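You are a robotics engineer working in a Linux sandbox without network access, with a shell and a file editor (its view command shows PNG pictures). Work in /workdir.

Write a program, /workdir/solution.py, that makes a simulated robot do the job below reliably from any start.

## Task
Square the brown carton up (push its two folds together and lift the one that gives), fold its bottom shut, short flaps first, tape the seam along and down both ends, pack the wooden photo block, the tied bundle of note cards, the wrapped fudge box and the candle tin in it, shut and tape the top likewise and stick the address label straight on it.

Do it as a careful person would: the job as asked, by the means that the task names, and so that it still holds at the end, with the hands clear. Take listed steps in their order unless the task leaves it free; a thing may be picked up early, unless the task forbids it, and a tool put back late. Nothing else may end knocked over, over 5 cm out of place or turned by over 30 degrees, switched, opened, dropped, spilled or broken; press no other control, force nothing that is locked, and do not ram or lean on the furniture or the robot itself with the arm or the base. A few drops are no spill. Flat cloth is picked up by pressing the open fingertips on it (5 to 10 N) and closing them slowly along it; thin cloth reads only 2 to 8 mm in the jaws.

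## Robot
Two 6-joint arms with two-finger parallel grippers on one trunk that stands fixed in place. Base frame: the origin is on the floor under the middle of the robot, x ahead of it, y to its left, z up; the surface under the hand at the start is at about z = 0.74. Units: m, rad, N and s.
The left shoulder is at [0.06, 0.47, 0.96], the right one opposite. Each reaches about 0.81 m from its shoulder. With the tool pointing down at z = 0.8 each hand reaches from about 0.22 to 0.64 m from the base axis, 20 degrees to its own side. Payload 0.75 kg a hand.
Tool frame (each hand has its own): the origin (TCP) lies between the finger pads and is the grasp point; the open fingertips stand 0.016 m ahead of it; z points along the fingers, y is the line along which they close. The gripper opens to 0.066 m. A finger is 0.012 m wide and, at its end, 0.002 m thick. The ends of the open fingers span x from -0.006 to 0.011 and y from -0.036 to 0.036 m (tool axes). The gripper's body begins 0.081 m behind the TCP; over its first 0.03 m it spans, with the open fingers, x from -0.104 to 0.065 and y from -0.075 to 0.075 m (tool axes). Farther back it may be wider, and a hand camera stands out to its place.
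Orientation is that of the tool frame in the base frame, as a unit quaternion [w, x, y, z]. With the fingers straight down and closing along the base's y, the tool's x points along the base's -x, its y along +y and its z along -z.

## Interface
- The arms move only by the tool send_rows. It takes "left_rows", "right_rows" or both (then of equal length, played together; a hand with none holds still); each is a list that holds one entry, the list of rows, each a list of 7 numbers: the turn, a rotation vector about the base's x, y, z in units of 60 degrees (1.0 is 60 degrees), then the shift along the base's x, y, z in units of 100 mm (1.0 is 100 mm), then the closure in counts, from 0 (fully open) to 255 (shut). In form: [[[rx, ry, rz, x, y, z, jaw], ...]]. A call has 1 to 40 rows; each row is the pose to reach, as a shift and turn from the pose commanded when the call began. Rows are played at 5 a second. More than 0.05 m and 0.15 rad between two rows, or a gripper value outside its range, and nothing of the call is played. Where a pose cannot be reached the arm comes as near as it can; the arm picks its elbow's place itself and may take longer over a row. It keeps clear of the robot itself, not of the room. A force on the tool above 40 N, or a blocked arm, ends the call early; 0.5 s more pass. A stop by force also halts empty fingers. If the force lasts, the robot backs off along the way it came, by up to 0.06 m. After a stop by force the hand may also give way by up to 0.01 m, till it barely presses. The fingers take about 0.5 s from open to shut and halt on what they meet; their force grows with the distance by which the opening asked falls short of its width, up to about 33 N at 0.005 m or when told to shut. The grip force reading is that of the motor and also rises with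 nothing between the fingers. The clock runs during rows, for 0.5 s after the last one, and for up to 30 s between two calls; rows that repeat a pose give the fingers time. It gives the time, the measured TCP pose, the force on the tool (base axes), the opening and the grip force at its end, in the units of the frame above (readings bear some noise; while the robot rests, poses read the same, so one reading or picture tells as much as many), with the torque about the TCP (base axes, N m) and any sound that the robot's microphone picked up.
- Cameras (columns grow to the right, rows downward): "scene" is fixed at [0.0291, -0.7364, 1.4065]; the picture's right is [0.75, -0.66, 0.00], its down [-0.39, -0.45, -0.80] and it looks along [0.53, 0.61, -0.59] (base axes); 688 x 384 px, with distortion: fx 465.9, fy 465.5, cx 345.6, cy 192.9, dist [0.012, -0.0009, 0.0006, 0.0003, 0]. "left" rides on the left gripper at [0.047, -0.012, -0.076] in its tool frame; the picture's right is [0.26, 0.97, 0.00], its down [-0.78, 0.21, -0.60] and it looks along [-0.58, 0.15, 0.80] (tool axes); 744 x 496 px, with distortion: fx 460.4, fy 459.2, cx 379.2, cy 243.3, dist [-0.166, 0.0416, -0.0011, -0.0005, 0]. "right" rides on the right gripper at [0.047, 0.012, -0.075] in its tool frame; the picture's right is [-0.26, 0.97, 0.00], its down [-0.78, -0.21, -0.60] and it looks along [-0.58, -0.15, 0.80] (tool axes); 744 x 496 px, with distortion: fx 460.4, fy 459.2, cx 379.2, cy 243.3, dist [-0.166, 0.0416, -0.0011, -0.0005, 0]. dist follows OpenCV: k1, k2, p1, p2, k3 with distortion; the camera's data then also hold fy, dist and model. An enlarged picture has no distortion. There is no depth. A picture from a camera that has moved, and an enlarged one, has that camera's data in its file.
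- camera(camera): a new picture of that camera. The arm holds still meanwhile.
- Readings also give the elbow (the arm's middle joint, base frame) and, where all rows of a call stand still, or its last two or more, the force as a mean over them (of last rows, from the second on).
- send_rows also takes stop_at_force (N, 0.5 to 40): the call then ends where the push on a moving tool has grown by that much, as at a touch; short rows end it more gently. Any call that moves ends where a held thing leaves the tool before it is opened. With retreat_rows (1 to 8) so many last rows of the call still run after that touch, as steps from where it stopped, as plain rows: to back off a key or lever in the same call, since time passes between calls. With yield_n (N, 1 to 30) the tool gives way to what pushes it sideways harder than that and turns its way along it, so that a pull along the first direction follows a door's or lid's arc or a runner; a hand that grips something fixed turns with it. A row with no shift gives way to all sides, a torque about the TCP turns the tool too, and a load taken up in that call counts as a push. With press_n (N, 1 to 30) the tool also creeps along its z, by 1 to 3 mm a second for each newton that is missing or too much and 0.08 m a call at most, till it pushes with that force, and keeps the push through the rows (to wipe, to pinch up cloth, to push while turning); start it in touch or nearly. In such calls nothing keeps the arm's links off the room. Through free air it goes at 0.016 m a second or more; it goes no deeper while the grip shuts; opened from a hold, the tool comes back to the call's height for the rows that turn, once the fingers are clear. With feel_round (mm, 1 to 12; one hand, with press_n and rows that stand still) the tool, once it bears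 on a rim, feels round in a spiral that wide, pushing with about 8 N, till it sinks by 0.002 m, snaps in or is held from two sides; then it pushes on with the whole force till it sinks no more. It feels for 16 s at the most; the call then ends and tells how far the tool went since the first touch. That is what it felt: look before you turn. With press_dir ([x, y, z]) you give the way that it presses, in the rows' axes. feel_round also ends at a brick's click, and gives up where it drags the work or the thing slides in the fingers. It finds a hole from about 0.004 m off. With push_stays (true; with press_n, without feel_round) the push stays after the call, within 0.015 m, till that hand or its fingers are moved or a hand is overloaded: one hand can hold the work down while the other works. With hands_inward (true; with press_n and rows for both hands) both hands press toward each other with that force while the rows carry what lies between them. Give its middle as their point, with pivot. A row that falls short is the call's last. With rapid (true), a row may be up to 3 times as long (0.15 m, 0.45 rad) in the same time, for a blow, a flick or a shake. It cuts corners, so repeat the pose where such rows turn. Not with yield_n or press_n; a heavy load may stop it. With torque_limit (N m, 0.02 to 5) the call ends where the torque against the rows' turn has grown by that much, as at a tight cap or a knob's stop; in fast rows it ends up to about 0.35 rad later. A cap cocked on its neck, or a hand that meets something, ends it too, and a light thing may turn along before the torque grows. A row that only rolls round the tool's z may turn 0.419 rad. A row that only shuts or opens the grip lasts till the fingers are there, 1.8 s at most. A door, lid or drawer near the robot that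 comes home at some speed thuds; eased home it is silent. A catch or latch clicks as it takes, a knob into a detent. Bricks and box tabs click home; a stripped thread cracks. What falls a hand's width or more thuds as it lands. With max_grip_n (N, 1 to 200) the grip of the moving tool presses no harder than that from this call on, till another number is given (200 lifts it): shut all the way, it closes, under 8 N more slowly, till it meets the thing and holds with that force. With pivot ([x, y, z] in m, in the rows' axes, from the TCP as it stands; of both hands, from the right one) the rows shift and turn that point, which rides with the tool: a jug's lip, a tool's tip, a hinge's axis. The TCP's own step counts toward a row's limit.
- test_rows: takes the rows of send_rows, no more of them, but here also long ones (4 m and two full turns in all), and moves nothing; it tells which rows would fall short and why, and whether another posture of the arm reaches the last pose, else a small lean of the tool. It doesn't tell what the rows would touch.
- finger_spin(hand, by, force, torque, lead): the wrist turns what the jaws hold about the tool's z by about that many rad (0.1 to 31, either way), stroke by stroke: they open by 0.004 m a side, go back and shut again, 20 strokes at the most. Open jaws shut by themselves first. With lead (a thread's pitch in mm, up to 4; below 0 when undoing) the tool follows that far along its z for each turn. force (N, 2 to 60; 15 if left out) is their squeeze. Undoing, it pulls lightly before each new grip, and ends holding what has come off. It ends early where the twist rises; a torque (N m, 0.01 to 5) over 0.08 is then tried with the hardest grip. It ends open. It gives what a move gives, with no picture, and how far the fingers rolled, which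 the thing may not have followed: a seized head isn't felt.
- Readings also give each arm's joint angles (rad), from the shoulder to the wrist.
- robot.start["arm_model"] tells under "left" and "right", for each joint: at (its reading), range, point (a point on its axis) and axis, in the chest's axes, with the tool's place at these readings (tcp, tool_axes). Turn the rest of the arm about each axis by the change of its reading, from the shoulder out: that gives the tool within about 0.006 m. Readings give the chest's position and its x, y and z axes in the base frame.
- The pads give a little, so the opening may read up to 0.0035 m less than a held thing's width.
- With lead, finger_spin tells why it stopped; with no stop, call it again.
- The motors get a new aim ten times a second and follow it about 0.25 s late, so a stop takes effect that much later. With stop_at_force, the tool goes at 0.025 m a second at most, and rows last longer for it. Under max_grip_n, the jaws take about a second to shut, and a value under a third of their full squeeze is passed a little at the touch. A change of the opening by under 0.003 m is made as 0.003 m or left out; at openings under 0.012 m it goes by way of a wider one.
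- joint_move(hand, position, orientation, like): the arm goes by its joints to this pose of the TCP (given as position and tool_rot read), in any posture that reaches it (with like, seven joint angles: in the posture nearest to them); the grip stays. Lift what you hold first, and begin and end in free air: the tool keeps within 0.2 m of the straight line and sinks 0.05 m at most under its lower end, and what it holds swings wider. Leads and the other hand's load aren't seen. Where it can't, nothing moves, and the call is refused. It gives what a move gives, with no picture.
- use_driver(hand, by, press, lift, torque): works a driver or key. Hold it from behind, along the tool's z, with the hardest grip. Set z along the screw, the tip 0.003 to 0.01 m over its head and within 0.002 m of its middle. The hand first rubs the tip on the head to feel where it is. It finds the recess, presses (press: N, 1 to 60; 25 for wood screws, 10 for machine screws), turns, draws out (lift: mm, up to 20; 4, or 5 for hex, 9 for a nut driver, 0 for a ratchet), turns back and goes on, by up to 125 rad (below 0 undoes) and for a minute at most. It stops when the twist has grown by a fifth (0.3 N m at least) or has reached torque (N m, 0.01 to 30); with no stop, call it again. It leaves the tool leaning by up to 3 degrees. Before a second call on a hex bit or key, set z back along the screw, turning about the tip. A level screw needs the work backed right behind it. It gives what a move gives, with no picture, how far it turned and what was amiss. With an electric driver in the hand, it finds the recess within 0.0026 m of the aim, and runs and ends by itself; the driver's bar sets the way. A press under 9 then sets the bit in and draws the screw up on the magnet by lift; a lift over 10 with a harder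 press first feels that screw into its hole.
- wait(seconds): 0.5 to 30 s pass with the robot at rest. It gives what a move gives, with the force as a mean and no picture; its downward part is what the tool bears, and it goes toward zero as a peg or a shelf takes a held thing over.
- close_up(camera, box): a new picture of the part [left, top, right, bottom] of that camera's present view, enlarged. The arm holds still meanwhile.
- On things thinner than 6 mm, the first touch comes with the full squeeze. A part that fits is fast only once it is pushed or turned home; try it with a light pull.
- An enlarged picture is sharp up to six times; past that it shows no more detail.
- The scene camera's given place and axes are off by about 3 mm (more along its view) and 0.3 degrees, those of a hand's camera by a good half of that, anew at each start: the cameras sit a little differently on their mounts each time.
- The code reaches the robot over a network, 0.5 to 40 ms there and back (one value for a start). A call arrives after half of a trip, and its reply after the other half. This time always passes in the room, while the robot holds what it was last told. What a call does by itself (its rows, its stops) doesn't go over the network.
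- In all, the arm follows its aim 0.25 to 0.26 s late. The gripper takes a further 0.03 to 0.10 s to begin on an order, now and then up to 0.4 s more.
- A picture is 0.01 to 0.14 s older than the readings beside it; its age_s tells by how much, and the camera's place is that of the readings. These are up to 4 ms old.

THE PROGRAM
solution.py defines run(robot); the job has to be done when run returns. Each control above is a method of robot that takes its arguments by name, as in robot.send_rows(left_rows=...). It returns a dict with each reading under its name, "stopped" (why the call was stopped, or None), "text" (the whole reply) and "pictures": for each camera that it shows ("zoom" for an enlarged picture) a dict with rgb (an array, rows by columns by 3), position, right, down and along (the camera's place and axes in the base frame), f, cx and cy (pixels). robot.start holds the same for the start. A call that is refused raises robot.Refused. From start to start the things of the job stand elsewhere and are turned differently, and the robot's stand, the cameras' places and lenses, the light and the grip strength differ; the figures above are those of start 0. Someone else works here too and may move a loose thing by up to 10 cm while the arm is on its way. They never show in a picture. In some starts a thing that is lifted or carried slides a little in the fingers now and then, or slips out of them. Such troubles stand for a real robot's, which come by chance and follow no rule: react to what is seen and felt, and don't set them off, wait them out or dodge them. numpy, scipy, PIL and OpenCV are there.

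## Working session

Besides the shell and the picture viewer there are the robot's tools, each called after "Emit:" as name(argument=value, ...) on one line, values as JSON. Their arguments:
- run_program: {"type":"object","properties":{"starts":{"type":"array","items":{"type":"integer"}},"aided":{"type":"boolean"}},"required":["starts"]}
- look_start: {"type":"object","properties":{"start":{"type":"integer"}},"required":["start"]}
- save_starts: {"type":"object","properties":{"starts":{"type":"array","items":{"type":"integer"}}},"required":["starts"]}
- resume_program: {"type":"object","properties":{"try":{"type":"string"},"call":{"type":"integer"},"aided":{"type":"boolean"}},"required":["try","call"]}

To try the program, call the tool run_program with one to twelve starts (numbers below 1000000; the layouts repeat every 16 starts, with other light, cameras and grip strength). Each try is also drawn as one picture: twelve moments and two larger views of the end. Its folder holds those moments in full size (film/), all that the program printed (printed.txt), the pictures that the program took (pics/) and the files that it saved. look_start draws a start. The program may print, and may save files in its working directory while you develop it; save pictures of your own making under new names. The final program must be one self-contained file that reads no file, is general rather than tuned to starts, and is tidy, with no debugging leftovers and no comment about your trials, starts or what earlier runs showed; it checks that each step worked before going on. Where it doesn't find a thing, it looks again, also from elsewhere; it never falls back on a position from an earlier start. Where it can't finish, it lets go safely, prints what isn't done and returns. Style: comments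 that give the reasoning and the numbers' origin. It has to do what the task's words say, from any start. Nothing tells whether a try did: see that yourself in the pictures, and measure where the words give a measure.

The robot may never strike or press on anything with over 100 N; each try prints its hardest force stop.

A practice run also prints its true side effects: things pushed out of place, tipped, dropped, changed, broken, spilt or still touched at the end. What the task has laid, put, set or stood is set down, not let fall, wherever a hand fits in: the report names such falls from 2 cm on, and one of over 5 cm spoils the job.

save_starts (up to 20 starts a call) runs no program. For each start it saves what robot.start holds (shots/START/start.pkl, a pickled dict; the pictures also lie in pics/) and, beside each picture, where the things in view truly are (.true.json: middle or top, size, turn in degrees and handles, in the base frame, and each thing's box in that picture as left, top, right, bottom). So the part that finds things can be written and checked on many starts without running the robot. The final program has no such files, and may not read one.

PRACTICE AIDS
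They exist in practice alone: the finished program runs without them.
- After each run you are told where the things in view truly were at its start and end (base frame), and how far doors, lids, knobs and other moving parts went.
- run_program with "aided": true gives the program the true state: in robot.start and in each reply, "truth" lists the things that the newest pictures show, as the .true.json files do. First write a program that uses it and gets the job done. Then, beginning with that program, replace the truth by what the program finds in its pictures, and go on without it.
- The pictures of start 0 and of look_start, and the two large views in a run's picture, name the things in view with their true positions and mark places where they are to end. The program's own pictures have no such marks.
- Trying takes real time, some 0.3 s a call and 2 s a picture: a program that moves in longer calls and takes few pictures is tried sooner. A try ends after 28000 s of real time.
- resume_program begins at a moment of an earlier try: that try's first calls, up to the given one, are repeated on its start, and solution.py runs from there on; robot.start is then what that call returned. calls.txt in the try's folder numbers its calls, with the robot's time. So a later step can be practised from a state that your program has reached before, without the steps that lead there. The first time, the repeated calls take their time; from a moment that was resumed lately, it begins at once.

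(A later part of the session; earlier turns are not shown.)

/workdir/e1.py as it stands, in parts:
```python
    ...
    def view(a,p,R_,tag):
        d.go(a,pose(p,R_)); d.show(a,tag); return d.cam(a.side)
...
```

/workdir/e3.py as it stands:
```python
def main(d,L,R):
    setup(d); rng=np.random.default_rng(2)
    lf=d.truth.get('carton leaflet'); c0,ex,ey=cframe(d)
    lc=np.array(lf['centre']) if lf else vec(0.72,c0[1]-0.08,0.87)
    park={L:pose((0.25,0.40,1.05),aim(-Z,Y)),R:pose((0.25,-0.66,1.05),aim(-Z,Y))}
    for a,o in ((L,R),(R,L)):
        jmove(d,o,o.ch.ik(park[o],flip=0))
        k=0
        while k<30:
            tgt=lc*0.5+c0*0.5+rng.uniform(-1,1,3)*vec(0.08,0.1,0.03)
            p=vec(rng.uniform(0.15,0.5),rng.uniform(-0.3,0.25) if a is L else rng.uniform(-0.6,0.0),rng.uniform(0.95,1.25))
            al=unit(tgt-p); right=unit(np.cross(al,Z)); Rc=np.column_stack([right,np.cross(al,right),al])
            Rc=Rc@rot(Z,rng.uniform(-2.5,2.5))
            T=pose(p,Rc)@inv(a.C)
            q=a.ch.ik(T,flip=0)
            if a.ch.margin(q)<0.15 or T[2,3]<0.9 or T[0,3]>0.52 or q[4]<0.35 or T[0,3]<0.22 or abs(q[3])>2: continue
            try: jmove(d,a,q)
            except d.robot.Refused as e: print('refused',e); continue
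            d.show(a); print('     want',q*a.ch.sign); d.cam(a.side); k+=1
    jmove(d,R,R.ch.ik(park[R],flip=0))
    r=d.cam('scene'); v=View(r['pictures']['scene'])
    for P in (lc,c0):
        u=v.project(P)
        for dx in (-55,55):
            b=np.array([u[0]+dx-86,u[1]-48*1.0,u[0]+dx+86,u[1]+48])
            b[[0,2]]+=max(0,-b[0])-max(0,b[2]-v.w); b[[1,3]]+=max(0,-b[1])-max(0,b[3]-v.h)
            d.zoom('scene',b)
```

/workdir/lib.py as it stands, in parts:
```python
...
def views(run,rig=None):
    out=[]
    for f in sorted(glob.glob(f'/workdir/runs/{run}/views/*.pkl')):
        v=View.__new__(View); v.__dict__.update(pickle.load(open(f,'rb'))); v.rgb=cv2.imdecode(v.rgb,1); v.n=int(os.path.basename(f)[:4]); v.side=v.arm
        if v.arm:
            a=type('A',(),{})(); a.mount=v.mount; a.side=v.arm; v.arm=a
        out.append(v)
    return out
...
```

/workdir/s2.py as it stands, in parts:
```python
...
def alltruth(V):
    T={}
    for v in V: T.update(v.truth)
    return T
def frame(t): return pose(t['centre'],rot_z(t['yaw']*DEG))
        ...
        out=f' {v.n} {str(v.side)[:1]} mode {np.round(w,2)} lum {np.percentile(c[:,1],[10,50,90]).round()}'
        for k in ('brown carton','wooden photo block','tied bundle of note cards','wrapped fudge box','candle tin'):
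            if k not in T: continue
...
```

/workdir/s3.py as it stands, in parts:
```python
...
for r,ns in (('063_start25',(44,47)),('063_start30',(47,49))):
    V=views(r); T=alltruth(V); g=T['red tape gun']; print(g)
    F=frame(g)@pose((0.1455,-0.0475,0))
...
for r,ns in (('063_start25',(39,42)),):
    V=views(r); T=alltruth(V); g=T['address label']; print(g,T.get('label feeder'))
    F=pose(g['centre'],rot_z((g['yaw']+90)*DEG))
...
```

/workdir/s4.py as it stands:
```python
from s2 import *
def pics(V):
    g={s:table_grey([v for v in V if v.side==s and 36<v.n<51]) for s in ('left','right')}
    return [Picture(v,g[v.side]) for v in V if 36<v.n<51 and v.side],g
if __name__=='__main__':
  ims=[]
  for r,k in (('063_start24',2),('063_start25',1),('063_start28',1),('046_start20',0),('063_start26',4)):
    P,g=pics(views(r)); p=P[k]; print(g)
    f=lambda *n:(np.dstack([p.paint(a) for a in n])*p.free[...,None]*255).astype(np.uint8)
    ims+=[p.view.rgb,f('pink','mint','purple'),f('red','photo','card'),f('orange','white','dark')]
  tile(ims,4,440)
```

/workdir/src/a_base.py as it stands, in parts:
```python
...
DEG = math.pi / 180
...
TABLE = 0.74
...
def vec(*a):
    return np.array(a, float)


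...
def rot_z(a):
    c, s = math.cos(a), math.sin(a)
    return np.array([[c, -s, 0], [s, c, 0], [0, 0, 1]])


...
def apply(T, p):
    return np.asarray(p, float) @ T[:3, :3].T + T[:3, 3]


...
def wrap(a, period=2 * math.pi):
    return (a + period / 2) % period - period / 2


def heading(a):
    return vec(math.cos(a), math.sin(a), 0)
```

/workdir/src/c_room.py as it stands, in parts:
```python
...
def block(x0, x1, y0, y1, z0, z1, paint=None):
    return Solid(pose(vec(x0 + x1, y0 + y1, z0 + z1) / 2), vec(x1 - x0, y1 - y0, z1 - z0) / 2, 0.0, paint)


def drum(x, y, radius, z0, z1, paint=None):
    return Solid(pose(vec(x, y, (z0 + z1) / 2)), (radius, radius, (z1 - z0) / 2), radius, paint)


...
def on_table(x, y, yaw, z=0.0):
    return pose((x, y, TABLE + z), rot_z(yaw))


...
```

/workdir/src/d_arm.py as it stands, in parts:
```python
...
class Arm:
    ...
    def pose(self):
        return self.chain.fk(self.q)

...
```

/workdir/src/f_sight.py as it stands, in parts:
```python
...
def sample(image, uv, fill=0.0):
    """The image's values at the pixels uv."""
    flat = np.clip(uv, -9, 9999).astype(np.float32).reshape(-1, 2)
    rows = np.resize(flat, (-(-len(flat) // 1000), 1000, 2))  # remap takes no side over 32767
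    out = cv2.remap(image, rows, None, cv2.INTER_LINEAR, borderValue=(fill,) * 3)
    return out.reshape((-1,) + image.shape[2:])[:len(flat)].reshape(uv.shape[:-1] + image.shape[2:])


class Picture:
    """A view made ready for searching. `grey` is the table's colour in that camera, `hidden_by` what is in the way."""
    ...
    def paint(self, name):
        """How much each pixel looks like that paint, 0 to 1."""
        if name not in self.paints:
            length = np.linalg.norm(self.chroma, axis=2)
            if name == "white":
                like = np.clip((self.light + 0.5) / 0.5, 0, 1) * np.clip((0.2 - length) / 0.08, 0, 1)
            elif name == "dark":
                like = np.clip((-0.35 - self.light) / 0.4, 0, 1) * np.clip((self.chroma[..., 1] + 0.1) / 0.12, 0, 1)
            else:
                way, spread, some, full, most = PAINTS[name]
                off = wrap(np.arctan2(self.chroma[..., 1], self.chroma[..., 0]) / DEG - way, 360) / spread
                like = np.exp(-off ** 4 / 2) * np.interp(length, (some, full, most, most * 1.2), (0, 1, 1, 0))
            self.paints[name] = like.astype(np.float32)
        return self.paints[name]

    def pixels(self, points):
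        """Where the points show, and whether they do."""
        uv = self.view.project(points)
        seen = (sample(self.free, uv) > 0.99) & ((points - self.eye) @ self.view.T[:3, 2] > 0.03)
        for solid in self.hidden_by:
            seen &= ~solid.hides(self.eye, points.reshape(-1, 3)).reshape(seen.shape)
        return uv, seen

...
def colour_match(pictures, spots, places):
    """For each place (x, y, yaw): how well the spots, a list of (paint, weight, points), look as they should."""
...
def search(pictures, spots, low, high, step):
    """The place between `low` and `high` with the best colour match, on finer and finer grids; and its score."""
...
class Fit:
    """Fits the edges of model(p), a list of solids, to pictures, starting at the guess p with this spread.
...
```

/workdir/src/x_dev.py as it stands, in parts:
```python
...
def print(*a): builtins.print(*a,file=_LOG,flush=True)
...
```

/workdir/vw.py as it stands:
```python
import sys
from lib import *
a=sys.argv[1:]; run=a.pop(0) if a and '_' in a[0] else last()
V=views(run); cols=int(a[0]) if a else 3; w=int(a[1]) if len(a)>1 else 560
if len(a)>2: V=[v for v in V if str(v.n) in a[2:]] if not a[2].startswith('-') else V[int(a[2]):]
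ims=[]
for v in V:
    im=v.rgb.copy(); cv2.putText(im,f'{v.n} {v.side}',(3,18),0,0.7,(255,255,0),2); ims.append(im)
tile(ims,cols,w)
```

View /workdir/v/m.png

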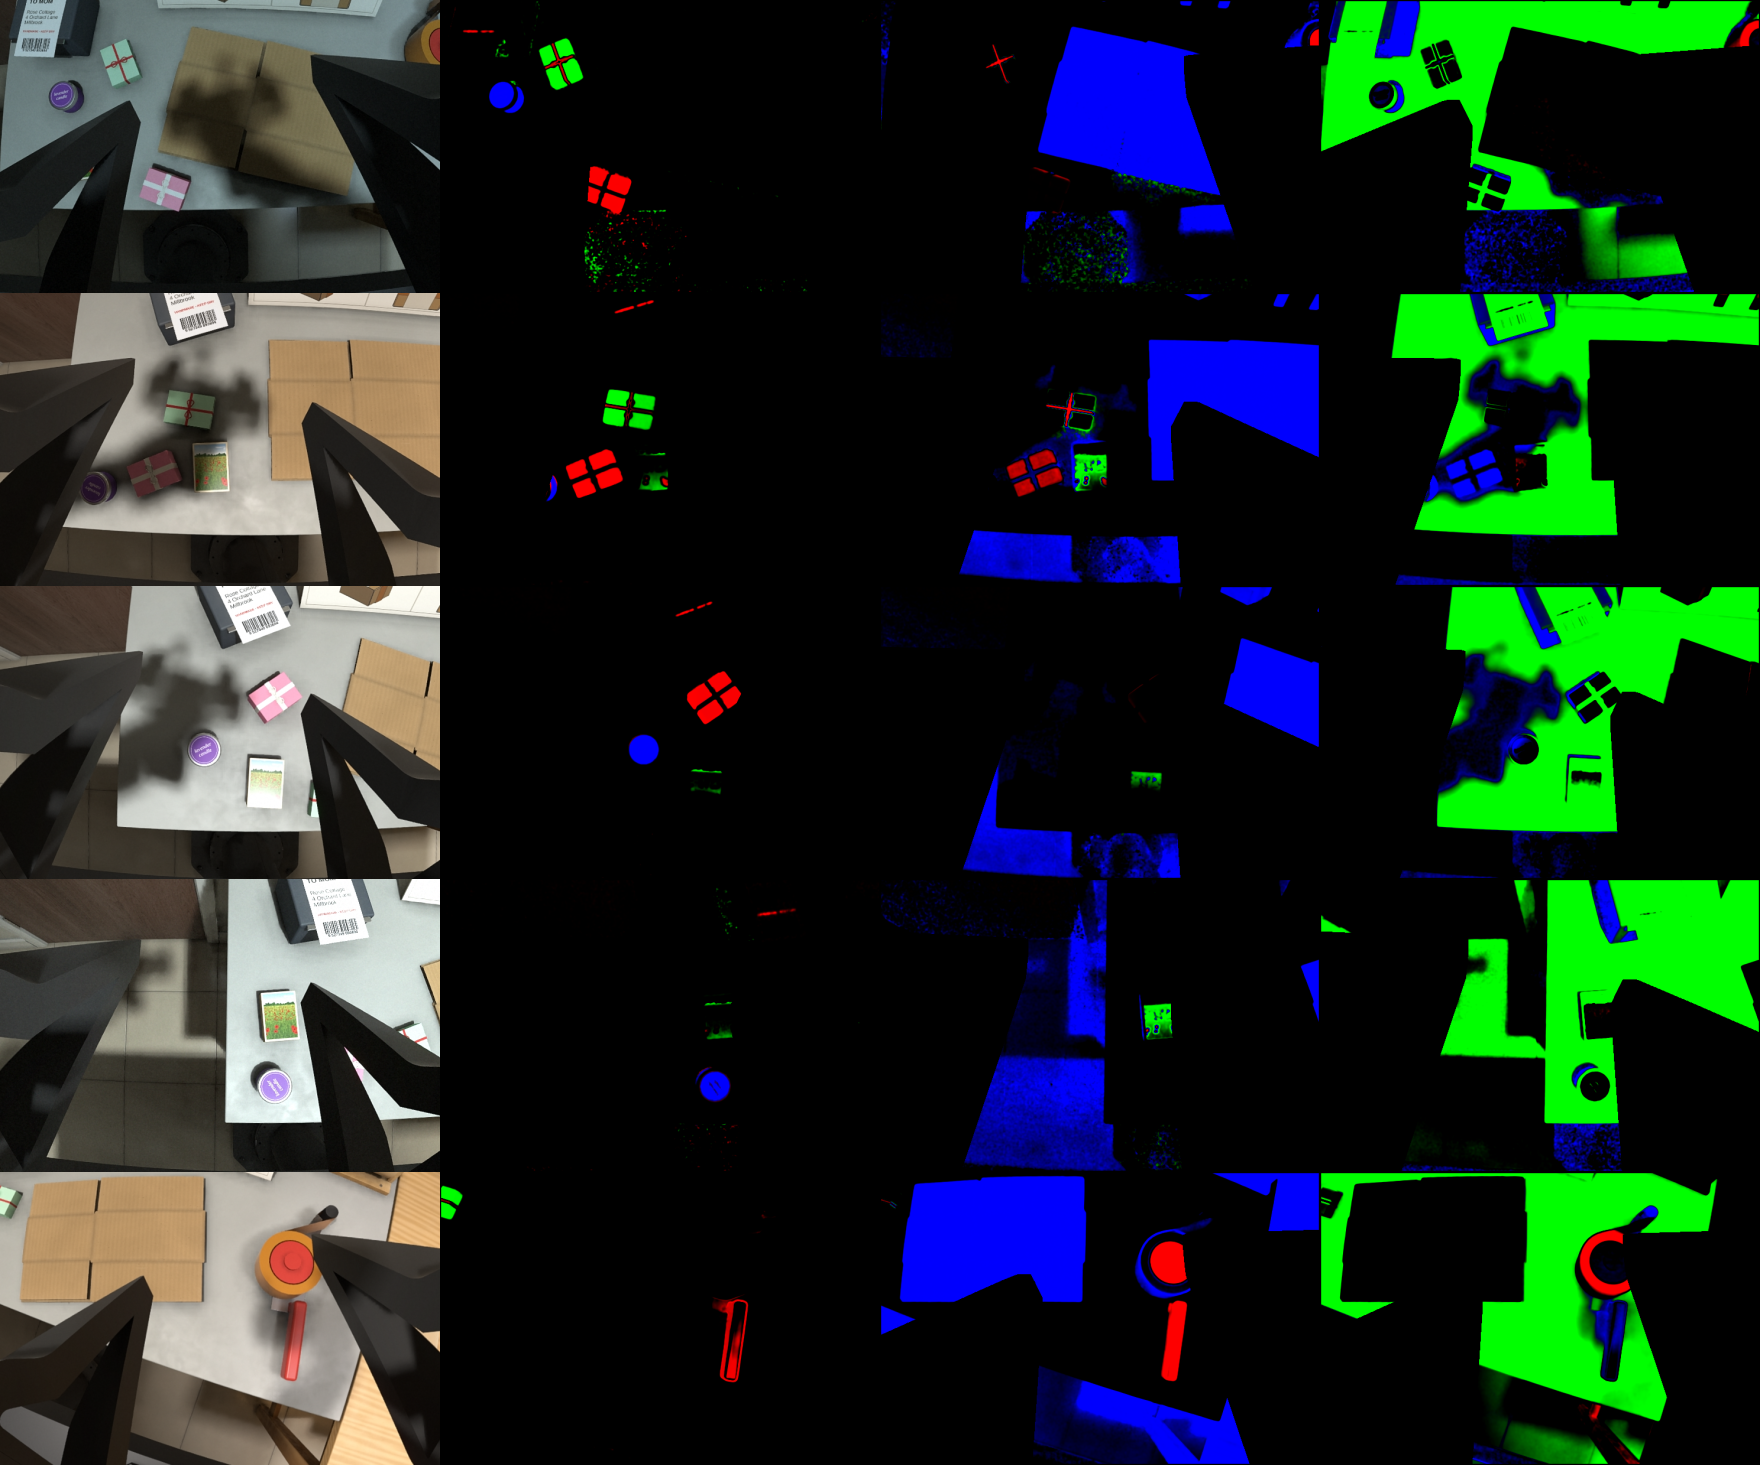

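```bash
cd /workdir; python3 - <<'E'
s=open('src/f_sight.py').read()
a=s.index('            if name == "white":'); b=s.index('            else:\n                way, spread')
s=s[:a]+'''            if name == "light":
                like = np.clip((self.light + 1.4) / 1.7, 0, 1)
            elif name == "edge":
                layers = np.dstack([self.light, 1.5 * self.chroma])
                slope = np.linalg.norm(np.dstack(np.gradient(layers, axis=(0, 1))), axis=2)
                like = cv2.GaussianBlur(np.clip(slope / 0.05 - 0.4, 0, 1), (0, 0), 1.5)
'''+s[b:]
open('src/f_sight.py','w').write(s)
E
cat > src/g_things.py <<'E'


def patch(x0, x1, y0, y1, z, n=5, m=5):
    """An even grid of points on a level rectangle."""
    return np.array([(x, y, z) for x in np.linspace(x0, x1, n) for y in np.linspace(y0, y1, m)])


def ring(x, y, radius, z, n=16):
    return np.array([vec(x, y, z) + radius * heading(a) for a in np.arange(n) * 2 * math.pi / n])


def outline(a, b, z, n=6):
    """Points round a level rectangle with the half sizes a and b."""
    return np.array([p for s in (-1, 1) for t in np.linspace(-1, 1, 2 * n + 1)[1::2]
                     for p in ((s * a, t * b, z), (t * a, s * b, z))])


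class Thing:
    """Something rigid on the table. `parts` and `spots` are in its own axes, with the origin on the table."""

    def __init__(self, name, parts, spots, yaws, grid, details=(), clutter=()):
        self.name, self.parts, self.spots, self.yaws, self.grid = name, parts, spots, yaws, grid
        self.details = list(details)  # spots that are worth a test only near the thing
        self.clutter = list(clutter)  # parts that stand in the way but show no clean edges
        self.place = None

    @property
    def T(self):
        return on_table(*self.place)

    @property
    def solids(self):
        return put(self.parts + self.clutter, self.T)

    def fit(self, pictures, place, reach):
        turn = 0.1 if self.yaws[1] > self.yaws[0] else 1e-4
        return Fit(pictures, lambda p: put(self.parts, on_table(*p)), place, (0.01, 0.01, turn), reach)

    def find(self, pictures, low, high):
        """Search the part of the table between two corners. Gives the fit and the colour score."""
        step, turn = self.grid
        place, score = search(pictures, self.spots, (*low, self.yaws[0]), (*high, self.yaws[1]), (step, step, turn))
        if self.details:
            place = search(pictures, self.spots + self.details, (*place[:2] - 0.02, self.yaws[0]),
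                           (*place[:2] + 0.02, self.yaws[1]), (0.004, 0.004, 9 * DEG))[0]
        fit = self.fit(pictures, place, step / 4)
        return fit, colour_match(pictures, self.spots, fit.p[None])[0]


def ware(name, width, length, height, paint):
    """A thing to pack; its x runs across its narrow side. Without a length it is round."""
    a = width / 2
    if length is None:
        spots = [(paint, 1, ring(0, 0, 0.65 * a, height, 10)), (paint, -0.5, ring(0, 0, a + 0.012, height, 10))]
        return Thing(name, [drum(0, 0, a, 0, height)], spots, (0, 0), (0.012, 1), [("edge", 1, ring(0, 0, a, height))])
    b = length / 2
    spots = [(paint, 1, patch(-0.6 * a, 0.6 * a, -0.7 * b, 0.7 * b, height, 2, 4)),
             (paint, -0.5, outline(a + 0.012, b + 0.012, height, 2))]
    details = [("edge", 1.5, outline(a, b, height)), ("edge", -0.7, outline(a + 0.009, b + 0.009, height / 2))]
    return Thing(name, [block(-a, a, -b, b, 0, height)], spots, (-90 * DEG, 90 * DEG), (0.012, 60 * DEG), details)


def wares():
    return [ware("photo block", 0.054, 0.076, 0.024, "photo"), ware("note cards", 0.052, 0.074, 0.020, "mint"),
            ware("fudge box", 0.050, 0.068, 0.034, "pink"), ware("candle tin", 0.052, None, 0.035, "purple")]


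def flat_carton():
    """Its x runs from the left fold to the right one; the bottom flaps lie toward -y, the robot's side."""
    spots = [("card", 1, np.r_[outline(0.155, 0.105, 0.006, 4), patch(-0.08, 0.08, -0.04, 0.04, 0.006, 2, 2)]),
             ("card", -1, outline(0.185, 0.133, 0.004, 4))]
    parts = [block(-0.171, 0.171, -0.048, 0.048, 0, 0.007), block(-0.169, 0.169, -0.119, 0.119, 0, 0.0069)]
    return Thing("flat carton", parts, spots, (-140 * DEG, -40 * DEG), (0.025, 12 * DEG))


GUN_AXIS = 0.029  # height of the lying gun's middle plane


def tape_gun():
    """The origin is under the roller, x points from the handle to the roller, y to the side of the tape roll."""
    parts = [block(-0.294, -0.167, 0.021, 0.042, 0.012, 0.046), drum(-0.1055, 0.060, 0.054, 0.005, 0.054),
             drum(0, 0, 0.012, 0.004, 0.054)]
    spots = [("red", 1, ring(-0.1055, 0.060, 0.025, 0.055, 8)), ("orange", 1, ring(-0.1055, 0.060, 0.046, 0.054, 10)),
             ("red", 1, patch(-0.285, -0.175, 0.028, 0.035, 0.046, 6, 2)),
             ("red", -0.5, patch(-0.285, -0.175, 0.0, 0.063, 0.03, 4, 2))]
    return Thing("tape gun", parts, spots, (-60 * DEG, 60 * DEG), (0.016, 10 * DEG),
                 clutter=[block(-0.18, 0.0, 0.0, 0.06, 0, 0.054)])


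LABEL_LEVEL = 0.075


def address_label():
    """The label on its feeder; x runs along it, from the end that stands out."""
    z = LABEL_LEVEL
    spots = [("light", 1, outline(0.052, 0.033, z, 4)),
             ("light", -1, np.r_[patch(-0.01, 0.075, -0.049, 0.049, z, 5, 2), patch(0.07, 0.07, -0.03, 0.03, z, 1, 4)])]
    details = [("edge", 1, outline(0.057, 0.038, z))]
    return Thing("address label", [block(-0.057, 0.057, -0.038, 0.038, z - 0.0004, z)], spots, (-60 * DEG, 60 * DEG),
                 (0.012, 12 * DEG), details, [block(-0.034, 0.086, -0.06, 0.06, 0, z - 0.001)])
E
cat > s5.py <<'E'
from s4 import *
NAMES={'photo block':'wooden photo block','note cards':'tied bundle of note cards','fudge box':'wrapped fudge box','candle tin':'candle tin','flat carton':'brown carton','tape gun':'red tape gun','address label':'address label'}
def trueplace(name,T):
    t=T.get(NAMES[name])
    if not t: return None
    y=t['yaw']*DEG; c=np.array(t['centre'])
    if name=='flat carton': c=c+0.07*heading(y)
    if name=='tape gun': c=apply(frame(t),(0.1455,-0.0475,0))
    if name=='address label': y+=math.pi/2
    return vec(c[0],c[1],y)
def err(th,p,T):
    t=trueplace(th.name,T)
    if t is None: return vec(99,99,99)
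    return vec(*(p[:2]-t[:2])*1e3,0 if 'tin' in th.name else wrap(p[2]-t[2],math.pi)/DEG)
if __name__=='__main__':
  for r in RUNS:
    t0=time.time(); V=views(r); T=alltruth(V); P,g=pics(V); out=r[-2:]
    for th in wares()+[flat_carton(),tape_gun(),address_label()]:
        lo,hi={'flat carton':((0.3,-0.45),(0.55,0.05)),'tape gun':((0.48,-0.8),(0.72,-0.3)),'address label':((0.48,-0.15),(0.72,0.35))}.get(th.name,((0.25,-0.2),(0.62,0.4)))
        f,s=th.find(P,lo,hi); e=err(th,f.p,T); out+=f'|{e[0]:5.1f}{e[1]:5.1f}{e[2]:5.1f} {s:.1f} {f.support:.1f}'
    print(out,round(time.time()-t0))
E
python3 s5.py
```

```text
16|  2.6  0.8 -0.0 0.5 0.9|  4.1  1.4 -0.0 0.9 0.9|  1.9  1.2 -0.0 0.9 0.9|  4.8 -0.7  0.0 0.9 0.7|  0.1  0.0  0.2 0.9 0.5| -4.1 -2.2 -0.5 2.8 0.8|122.9 93.8  0.9 0.5 0.4 4
17|  2.8 -3.2 -0.6 0.5 0.9|  3.8 -3.1  0.5 0.8 0.8|  2.7 -2.5 -0.3 0.8 0.9|  3.2 -4.9  0.0 0.9 0.8|  2.1 -3.2  0.6 0.9 0.5| -6.9 -6.5 -1.5 2.8 0.8| 99.8 39.2 18.1 0.7 0.4 3
18| -3.9 -0.7 -0.2 0.2 0.9| -2.9 -0.5  0.1 0.9 0.9| -3.6  0.4  0.1 0.9 0.8| -2.7  1.6  0.0 0.9 0.8| -1.9  0.1  0.7 0.9 0.5| -3.6 -2.3  0.2 2.8 0.8| 13.6-28.5-34.3 0.6 0.4 3
19| -0.1  1.2 -0.2 0.5 0.8| -1.7 -0.9  0.5 0.9 0.8|  0.4  0.5  0.1 0.8 0.9|  2.5  3.4  0.0 0.9 0.7| -0.5 -2.2  0.1 0.8 0.6| -3.2 -3.5 -0.6 2.7 0.8| 86.3153.9 27.8 0.8 0.0 4
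20|  4.0 -2.1 -0.5 0.5 0.9|  3.6 -3.5  0.5 0.7 0.9|  4.0 -2.8  0.1 0.8 0.9|  3.6 -2.0  0.0 0.9 0.9|  3.9 -4.5 -0.0 0.9 0.5| -1.0 -8.0 -0.3 2.8 0.9| 83.1  6.2 -9.9 0.9 0.4 4
21|  2.4 -1.3 -3.2 0.4 0.9|  1.9 -2.3 -0.1 0.9 0.9|  3.4 -0.7 -1.2 0.9 0.9|  2.0 -0.1  0.0 0.9 0.7| -0.9 -1.7 -0.4 0.9 0.5| -6.8 -8.1 -1.5 2.8 0.9| 67.5-16.0  2.5 0.7 0.7 4
22| -4.5  3.3  0.3 0.5 0.9| -4.5  4.2  0.2 0.9 0.9| -6.4  3.1  0.4 0.9 0.9| -5.9  4.7  0.0 0.9 0.7| -2.5  3.6  1.0 0.9 0.5| -4.5  1.7 -0.5 2.8 0.9| 35.1 35.9  6.9 0.4 0.5 3
23|  7.4 -2.2 -0.4 0.3 0.9|  8.9 -3.5 -0.2 0.9 0.9|  8.0 -2.1 -0.3 0.9 0.9|  9.7  1.2  0.0 0.8 0.8|  7.8 -3.9  0.6 0.9 0.5|  0.3 -7.8 -0.3 2.8 0.9| 54.7 -2.3 -5.4 0.9 0.7 3
24|  2.4  1.6  0.2 0.5 0.9|  2.7  1.8  0.1 0.8 1.0|  3.2  1.8  0.1 0.9 0.9|  2.6  2.3  0.0 0.9 0.7|  4.9  2.1  0.6 1.0 0.5|  4.3 -2.7 -0.7 2.8 0.9| 76.6-153.3 48.9 0.4 0.1 3
25|  5.3  3.6  0.5 0.5 0.9|  5.0  2.8  0.9 0.9 0.9|  5.2  2.9  0.1 0.9 1.0| 10.2  4.2  0.0 0.7 0.8|  8.7  2.8  1.6 0.9 0.5|  6.9 -3.1 -0.4 2.8 0.9|106.0-114.4 14.5 0.8 0.3 3
26| -1.9  3.2  0.7 0.4 0.9| -1.8  5.1 -1.2 0.9 0.7| -3.4  4.3  0.7 0.9 0.8| -3.4  1.9  0.0 0.9 0.7| -0.6  0.7  0.7 1.0 0.5| -0.6  0.8  0.9 2.8 0.8| 79.3137.0-23.4 0.7 0.1 3
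27|  0.8  1.7 -0.3 0.5 0.9|  0.1  2.5 -0.2 0.9 0.9|  0.4  2.0 -0.2 0.8 0.9| -0.5  3.6  0.0 0.8 0.8|  2.1  1.6  0.6 0.9 0.5|  0.2 -0.3  0.1 2.8 0.8| 64.2  0.9 11.5 0.6 0.5 3
28|  2.7  0.7  0.2 0.1 0.9|  3.3  0.6  1.0 0.8 0.8|  2.1  1.5  0.9 0.9 0.9|  5.2  0.8  0.0 0.9 0.8|  4.4  1.2  1.3 0.9 0.5|  2.8 -0.5 -0.1 2.8 0.8|105.7-140.7-28.2 0.4 0.2 4
29| -1.4 -4.0  0.0 0.5 0.9| -2.1 -4.5 -0.3 0.9 0.9| -1.1 -3.8 -0.3 0.9 0.9| -1.7 -4.1  0.0 0.9 0.7| -3.0 -4.4 -0.2 0.9 0.6| -9.3 -8.4 -1.2 2.7 0.8|124.8-140.5-13.2 0.3 0.3 4
30| -1.6 -0.4  0.5 0.2 0.9| -1.1 -0.4 -0.3 0.8 0.9| -2.4 -0.6 -0.0 0.8 0.9| -1.9  0.0  0.0 0.9 0.8| -1.8 -1.8 -0.2 0.9 0.5| -6.3 -4.8 -0.7 2.7 0.9|125.6-177.5-14.6 0.8 0.2 3
31| -3.3 -1.6 -0.2 0.3 0.9| -2.9 -0.9  0.5 0.7 0.9| -3.1 -1.8  0.5 0.8 0.9| -2.4 -1.2  0.0 0.9 0.8| -4.4 -1.6 -0.2 0.9 0.5| -7.8 -3.8 -0.7 2.8 0.9| 61.8-17.3 17.2 0.9 0.3 3
```

```bash
cd /workdir; cat > s6.py <<'E'
from s5 import *
for r in RUNS:
    V=views(r); T=alltruth(V); P,g=pics(V); out=r[-2:]
    A=[Picture(v,g[v.side]) for v in V if v.side and v.n<51]
    W=wares()
    for th in W: th.place=trueplace(th.name,T)
    parts=[s for th in W for s in th.solids]
    c=np.mean([th.T[:3,3] for th in W],0)
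    def model(p): return put(parts,pose(c+p[:3],rot_z(p[3]))@pose(-c))
    p0=Fit(P,model,np.zeros(4),(.01,.01,.001,.02),0.008).p
    for sel in ('left','right',None):
        f=Fit([p for p in A if sel in(None,p.view.side)],model,p0,(.01,.01,.01,.02),0.004); out+=f' | {np.round(f.p[:3]*1e3,1)} {f.p[3]/DEG:.1f} {f.support:.1f} {len(f.found)}'
    print(out)
E
python3 s6.py; python3 vw.py 063_start28 5 380
```

```text
16 | [3.2 0.8 0.5] 0.6 0.6 290 | [ 0.4  1.4 -3.7] 0.2 0.4 293 | [ 3.3  0.5 -2. ] 0.6 0.5 598
17 | [ 2.8 -3.6  1.8] -0.3 0.7 208 | [ 3.7 -3.3  1.7] 0.1 0.3 186 | [ 2.9 -3.6  2.1] -0.3 0.5 391
18 | [-4.1 -0.1  1.5] 0.2 0.6 277 | [-1.8  0.7 -2. ] 0.2 0.4 318 | [-3.4 -0.3 -0.9] 0.0 0.5 591
19 | [ 0.2  0.4 -1.4] -0.0 0.5 376 | [ 0.8  1.6 -3.9] -1.2 0.5 404 | [ 0.   0.3 -2.5] -0.4 0.5 779
20 | [ 3.8 -3.2  4.1] -0.2 0.6 276 | [ 2.6 -4.5  3.4] 0.4 0.5 210 | [ 3.9 -3.4  2.9] -0.2 0.5 489
21 | [ 2.5 -1.6  0.7] -0.7 0.7 232 | [ 2.4 -2.1  1.2] -0.2 0.3 280 | [ 2.6 -1.6  0.8] -0.6 0.5 513
22 | [-5.3  3.5  0.3] 0.6 0.4 498 | [-5.1  3.5  1. ] 0.2 0.4 630 | [-5.4  3.6  0.6] 0.4 0.4 1135
23 | [ 8.3 -2.8  2.1] -0.6 0.7 196 | [ 9.5 -3.1  2.4] -0.5 0.4 194 | [ 8.3 -2.8  2.3] -0.6 0.5 387
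24 | [ 2.5  1.7 -0.2] -0.1 0.6 345 | [2.9 1.8 1. ] 0.0 0.4 442 | [2.6 1.7 0.9] 0.0 0.5 785
25 | [4.9 3.2 0.3] -0.0 0.6 263 | [ 7.8  5.6 -4.9] -0.8 0.4 180 | [ 5.1  3.2 -1.4] -0.0 0.5 448
26 | [-1.3  3.9 -4. ] 0.5 0.6 343 | [-2.9  2.5 -3.8] 0.5 0.3 427 | [-1.6  3.8 -5. ] 0.5 0.4 768
27 | [0.5 2.2 0. ] 0.2 0.8 218 | [ 0.2  4.5 -4.1] -0.2 0.4 249 | [ 0.5  2.4 -2. ] 0.1 0.6 471
28 | [1.6 2.  2. ] 0.1 0.5 334 | [2.6 0.9 0.3] 0.2 0.5 387 | [2.3 1.1 0.2] 0.1 0.5 717
29 | [-1.3 -4.1 -2.4] -0.2 0.6 290 | [-1.7 -4.4 -0.8] 0.5 0.2 349 | [-1.4 -4.  -2.1] -0.1 0.4 639
30 | [-1.7 -0.7  3. ] 0.2 0.7 220 | [-2.8 -1.8  2.1] 0.2 0.2 164 | [-1.9 -0.6  1.5] 0.2 0.5 387
31 | [-3.1 -1.6 -0.3] 0.0 0.6 242 | [-0.2  3.2 -3.5] -0.0 0.5 338 | [-2.7 -1.5  0. ] 0.1 0.5 571
```

View /workdir/v/m.png

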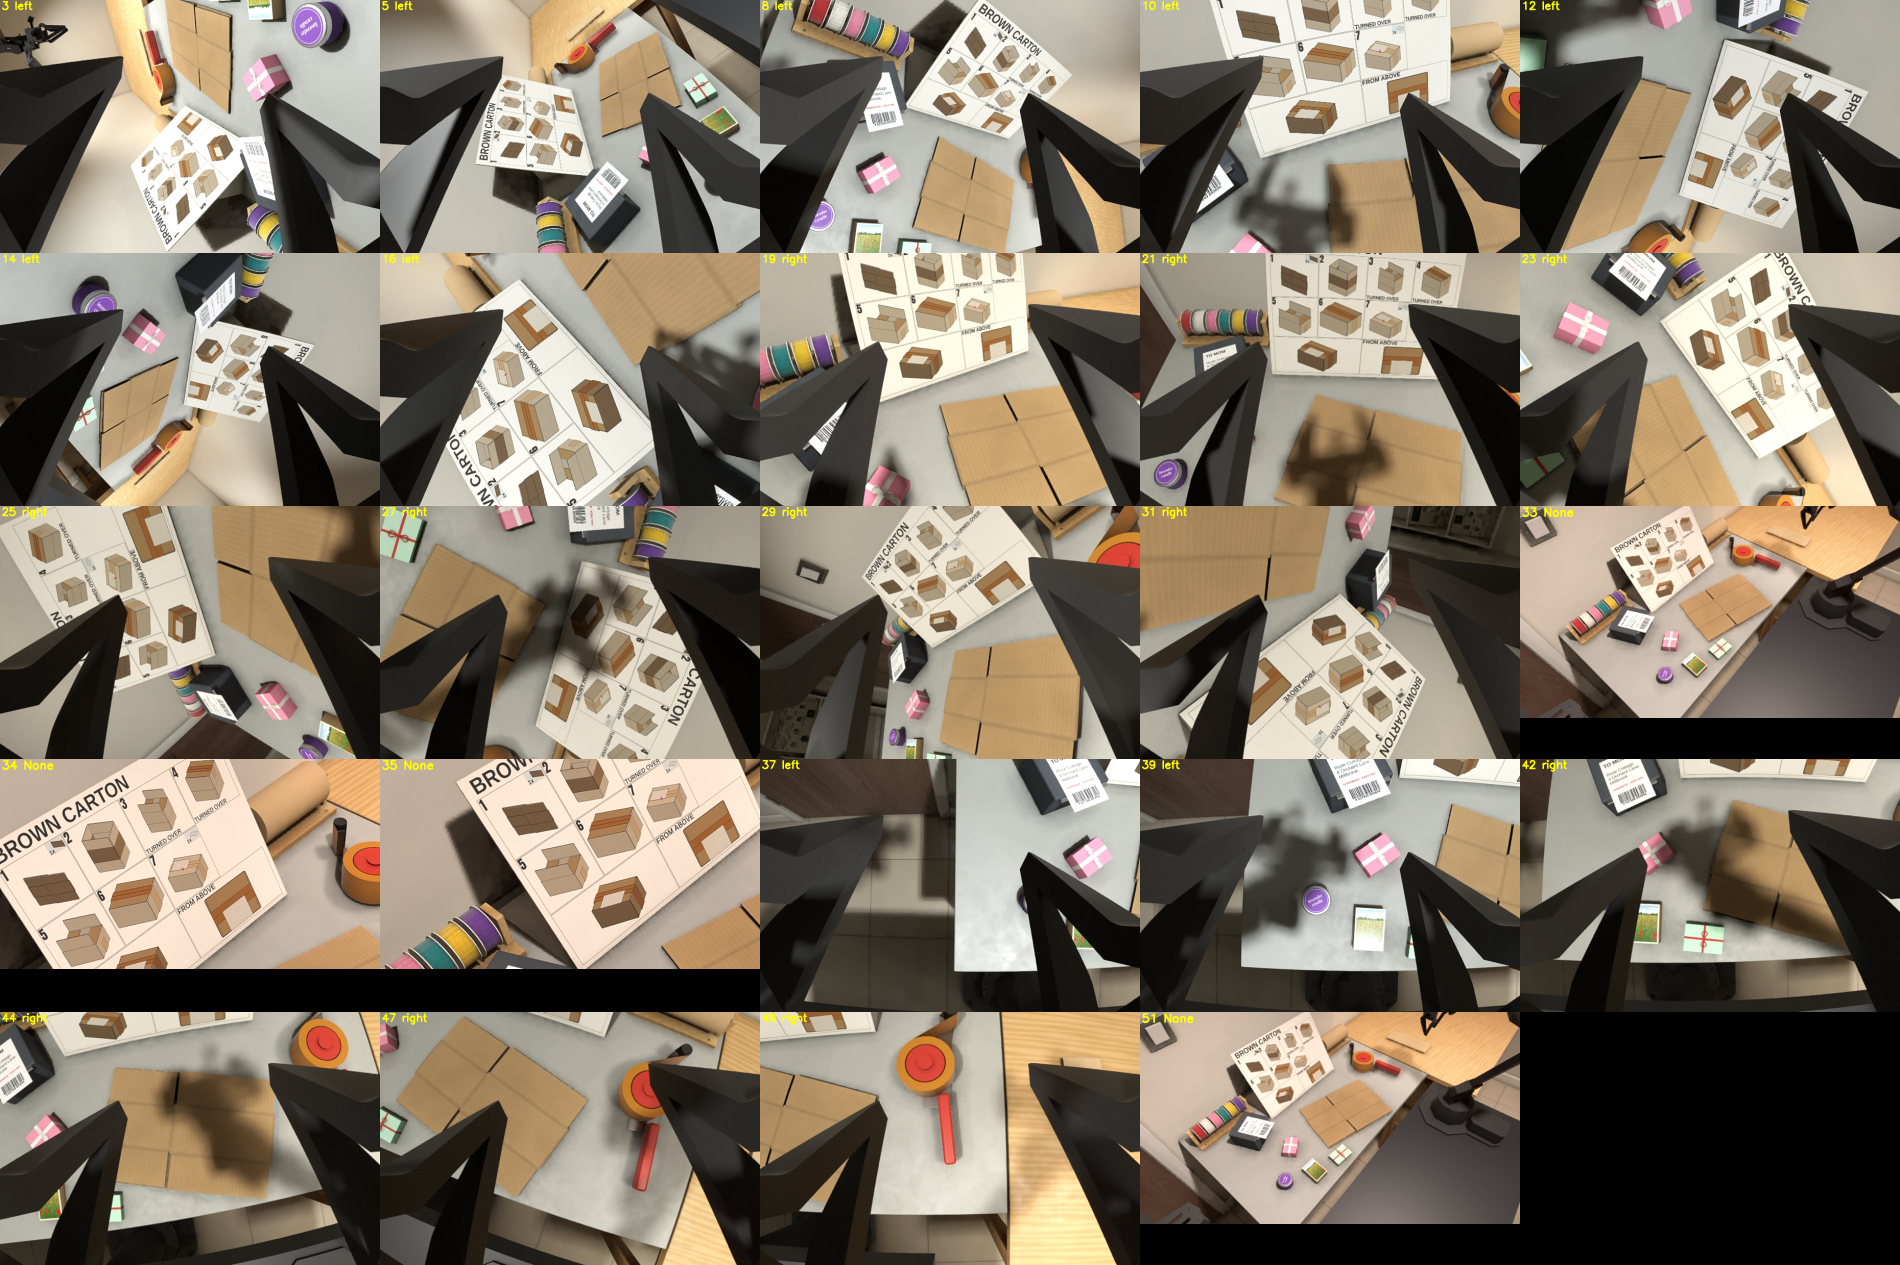

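```bash
cd /workdir; cat >> src/g_things.py <<'E'


def straight_edge(pictures, low, high, span, across):
    """Find a long straight edge at the table's level that crosses the axis `across` (0 or 1) between low and high.

    Gives where it crosses, in the middle of the span.
    """
    places, along = np.arange(low, high, 0.002), np.linspace(*span, 14)
    slopes = np.arange(-4, 4.1, 0.5) * DEG
    points = np.zeros((len(slopes), len(places), len(along), 3)) + TABLE
    points[..., across] = places[:, None] + slopes[:, None, None] * (along - along.mean())
    points[..., 1 - across] = along
    step, count = 0, 0
    for picture in pictures:
        (a, seen_a), (b, seen_b) = (picture.pixels(points + s * 0.003 * np.eye(3)[across]) for s in (-1, 1))
        seen = seen_a & seen_b
        step = step + np.clip(sample(picture.light, b) - sample(picture.light, a), -0.25, 0.25) * seen
        count = count + seen
    score = step.sum(2) / (count.sum(2) + 10) * (1 if across == 0 else -1)
    return places[np.unravel_index(score.argmax(), score.shape)[1]], score.max() / 0.25, slopes[np.unravel_index(score.argmax(), score.shape)[0]]/DEG
E
cat > s6.py <<'E'
from s5 import *
for r in RUNS:
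    t0=time.time(); V=views(r); T=alltruth(V); P,g=pics(V); out=r[-2:]
    A=[Picture(v,g[v.side]) for v in V if v.side and v.n<51]
    th=address_label(); f,s=th.find(A,(0.48,-0.15),(0.72,0.35)); e=err(th,f.p,T); out+=f'|{e[0]:5.1f}{e[1]:5.1f}{e[2]:5.1f} {s:.1f} {f.support:.1f} {f.p}'
    fr=straight_edge(P,0.18,0.36,(-0.5,0.1),0); le=straight_edge(P,0.05,0.55,(fr[0]+0.02,fr[0]+0.25),1); ba=straight_edge(A,fr[0]+0.3,fr[0]+0.5,(le[0]-0.65,le[0]-0.35),0)
    lf=T.get('carton leaflet')
    print(out,np.round(fr,3),np.round(le,3),np.round(ba,3),lf and (round(lf['centre'][0]-0.0965,3),round(lf['centre'][0]-0.0965-fr[0],3),round(lf['centre'][1]-le[0],3),lf['yaw']),round(time.time()-t0))
E
python3 s6.py
```

```text
16|  3.1  0.7 -0.2 0.3 0.5 [0.5411 0.0207 0.2755] [ 0.244  0.667 -0.5  ] [0.254 0.681 0.5  ] [ 0.632  0.231 -4.   ] (0.621, np.float64(0.377), np.float64(-0.53), -88.0) 2
17| 25.1 63.0 46.1 0.3 0.1 [0.5911 0.29   1.0663] [0.244 0.613 0.5  ] [ 0.332  0.348 -4.   ] [0.638 0.153 1.   ] None 2
18|-48.8156.8 14.1 0.3 0.1 [0.5942 0.2838 0.6129] [0.29  0.625 0.   ] [0.302 0.633 0.5  ] [ 0.696  0.246 -1.5  ] None 2
19| 14.0 -1.9 -2.3 0.3 0.4 [ 0.592  -0.0559 -0.1965] [ 0.206  0.361 -4.   ] [0.154 0.664 0.   ] [0.626 0.248 0.5  ] None 2
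20| 56.0223.2-23.8 0.2 0.1 [ 0.628   0.3192 -0.2063] [ 0.244  0.697 -0.5  ] [0.25  0.686 0.5  ] [0.636 0.219 2.   ] (0.628, np.float64(0.384), np.float64(-0.528), -91.0) 2
21| 30.9169.9 42.2 0.3 0.1 [0.6009 0.3049 0.5091] [0.24  0.688 0.   ] [0.35  0.566 0.   ] [0.64  0.221 0.5  ] (0.634, np.float64(0.394), np.float64(-0.526), -90.0) 2
22|-155.7283.2 -5.8 0.3 0.5 [ 0.4723  0.3452 -0.0146] [ 0.286  0.476 -0.5  ] [0.256 0.528 1.   ] [0.662 0.201 1.5  ] (0.658, np.float64(0.372), np.float64(-0.53), -92.0) 2
23|  1.6188.4 16.0 0.3 0.2 [0.6126 0.3084 0.3846] [0.246 0.677 0.   ] [0.348 0.522 0.   ] [0.638 0.298 1.   ] (0.627, np.float64(0.381), np.float64(-0.518), -91.0) 2
24| 47.4  2.0  4.5 0.3 0.5 [ 0.6514  0.182  -0.0253] [ 0.296  0.605 -0.5  ] [0.304 0.666 1.   ] [0.666 0.282 1.5  ] (0.655, np.float64(0.359), np.float64(-0.523), -92.0) 2
25| 14.1192.2  5.0 0.4 0.1 [0.6121 0.3142 0.3845] [ 0.248  0.667 -1.   ] [0.352 0.452 0.5  ] [ 0.644  0.255 -0.5  ] None 2
26| -7.3192.8 43.2 0.3 0.1 [0.5817 0.2128 1.1379] [ 0.292  0.449 -0.5  ] [ 0.256  0.599 -0.5  ] [ 0.694  0.14  -4.   ] None 3
27| 13.1118.8 38.7 0.4 0.1 [0.6151 0.3328 0.5354] [ 0.294  0.688 -1.   ] [ 0.326  0.288 -2.   ] [0.682 0.176 1.   ] None 2
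28| 31.1 15.8  1.0 0.3 0.5 [0.6231 0.0518 0.4183] [ 0.246  0.667 -1.   ] [0.254 0.69  0.   ] [0.634 0.291 0.5  ] (0.627, np.float64(0.381), np.float64(-0.52), -90.0) 2
29| 64.9170.0 49.2 0.3 0.2 [0.6429 0.237  0.8246] [ 0.238  0.667 -0.5  ] [ 0.298  0.667 -0.5  ] [0.632 0.258 1.   ] (0.634, np.float64(0.396), np.float64(-0.524), -90.0) 2
30| -1.0  0.1  0.8 0.3 0.5 [0.571  0.1821 0.6595] [ 0.238  0.667 -0.5  ] [0.352 0.513 0.5  ] [ 0.636  0.247 -0.5  ] (0.634, np.float64(0.396), np.float64(-0.528), -90.0) 2
31| 75.9151.1 77.9 0.3 0.3 [0.6689 0.2981 0.924 ] [0.236 0.62  0.   ] [0.35  0.497 1.   ] [0.636 0.386 0.5  ] (0.634, np.float64(0.398), np.float64(-0.526), -90.0) 2
```

```bash
cd /workdir; cat > s6.py <<'E'
from s5 import *
for r in RUNS[::2]:
    V=views(r); T=alltruth(V); P,g=pics(V); out=r[-2:]
    A=[Picture(v,g[v.side]) for v in V if v.side and v.n<51]
    F=on_table(*trueplace('address label',T))
    for p in A:
        uv,ok=p.pixels(apply(F,patch(0,0.075,-0.049,0.049,0.075,5,2)))
        if ok.sum()>5: out+=f' {np.round(np.median(sample(p.chroma,uv[ok]),0),2)}{np.median(sample(p.light,uv[ok])):.1f}'
    print(out)
E
python3 s6.py; python3 vw.py 046_start19 3 600 37 39 42 44 47 49
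```

```text
16 [-0.02  0.04]-0.3 [ 0.02 -0.01]-0.5 [-0.05  0.08]-0.6 [ 0.22 -0.11]-1.2 [ 0.23 -0.17]-0.8 [ 0.1  -0.03]-0.9 [-0.04  0.08]0.0 [-0.04  0.08]-0.5 [-0.05  0.08]-0.4
18 [-0.01  0.03]-0.7 [-0.04  0.06]-0.6 [ 0.16 -0.06]-0.5 [-0.01  0.04]-0.8
20 [ 0.03 -0.01]-0.0 [0.05 0.03]0.2 [ 0.27 -0.14]-1.2 [-0.04  0.03]-1.3 [-0.05  0.08]0.0 [-0.06  0.09]-0.5 [-0.05  0.09]-0.6
22 [-0.    0.03]-0.0 [-0.01  0.05]-0.1 [ 0.09 -0.14]-0.5 [-0.    0.03]0.4 [-0.02  0.03]-0.5 [0.   0.04]-0.6 [ 0.27 -0.09]-0.9
24 [-0.04  0.09]-0.6 [ 0.11 -0.04]-1.0 [ 0.12 -0.06]-0.6 [-0.07  0.06]-1.1 [-0.07  0.08]-0.5
26 [-0.04  0.08]-0.5 [ 0.02 -0.03]-0.3 [-0.01  0.03]-0.1 [-0.    0.01]0.2 [-0.01 -0.  ]-1.4 [-0.01  0.03]-1.0 [-0.05  0.07]-0.4
28 [-0.03  0.06]-0.6 [-0.03  0.07]-0.7 [-0.06  0.08]-0.7 [-0.02  0.06]-0.4 [-0.    0.02]-0.2 [ 0.2  -0.06]-0.8 [-0.05  0.09]-0.6
30 [ 0.25 -0.16]-1.2 [-0.04  0.08]-0.5 [-0.04  0.08]-0.6 [-0.05  0.07]-0.6
```

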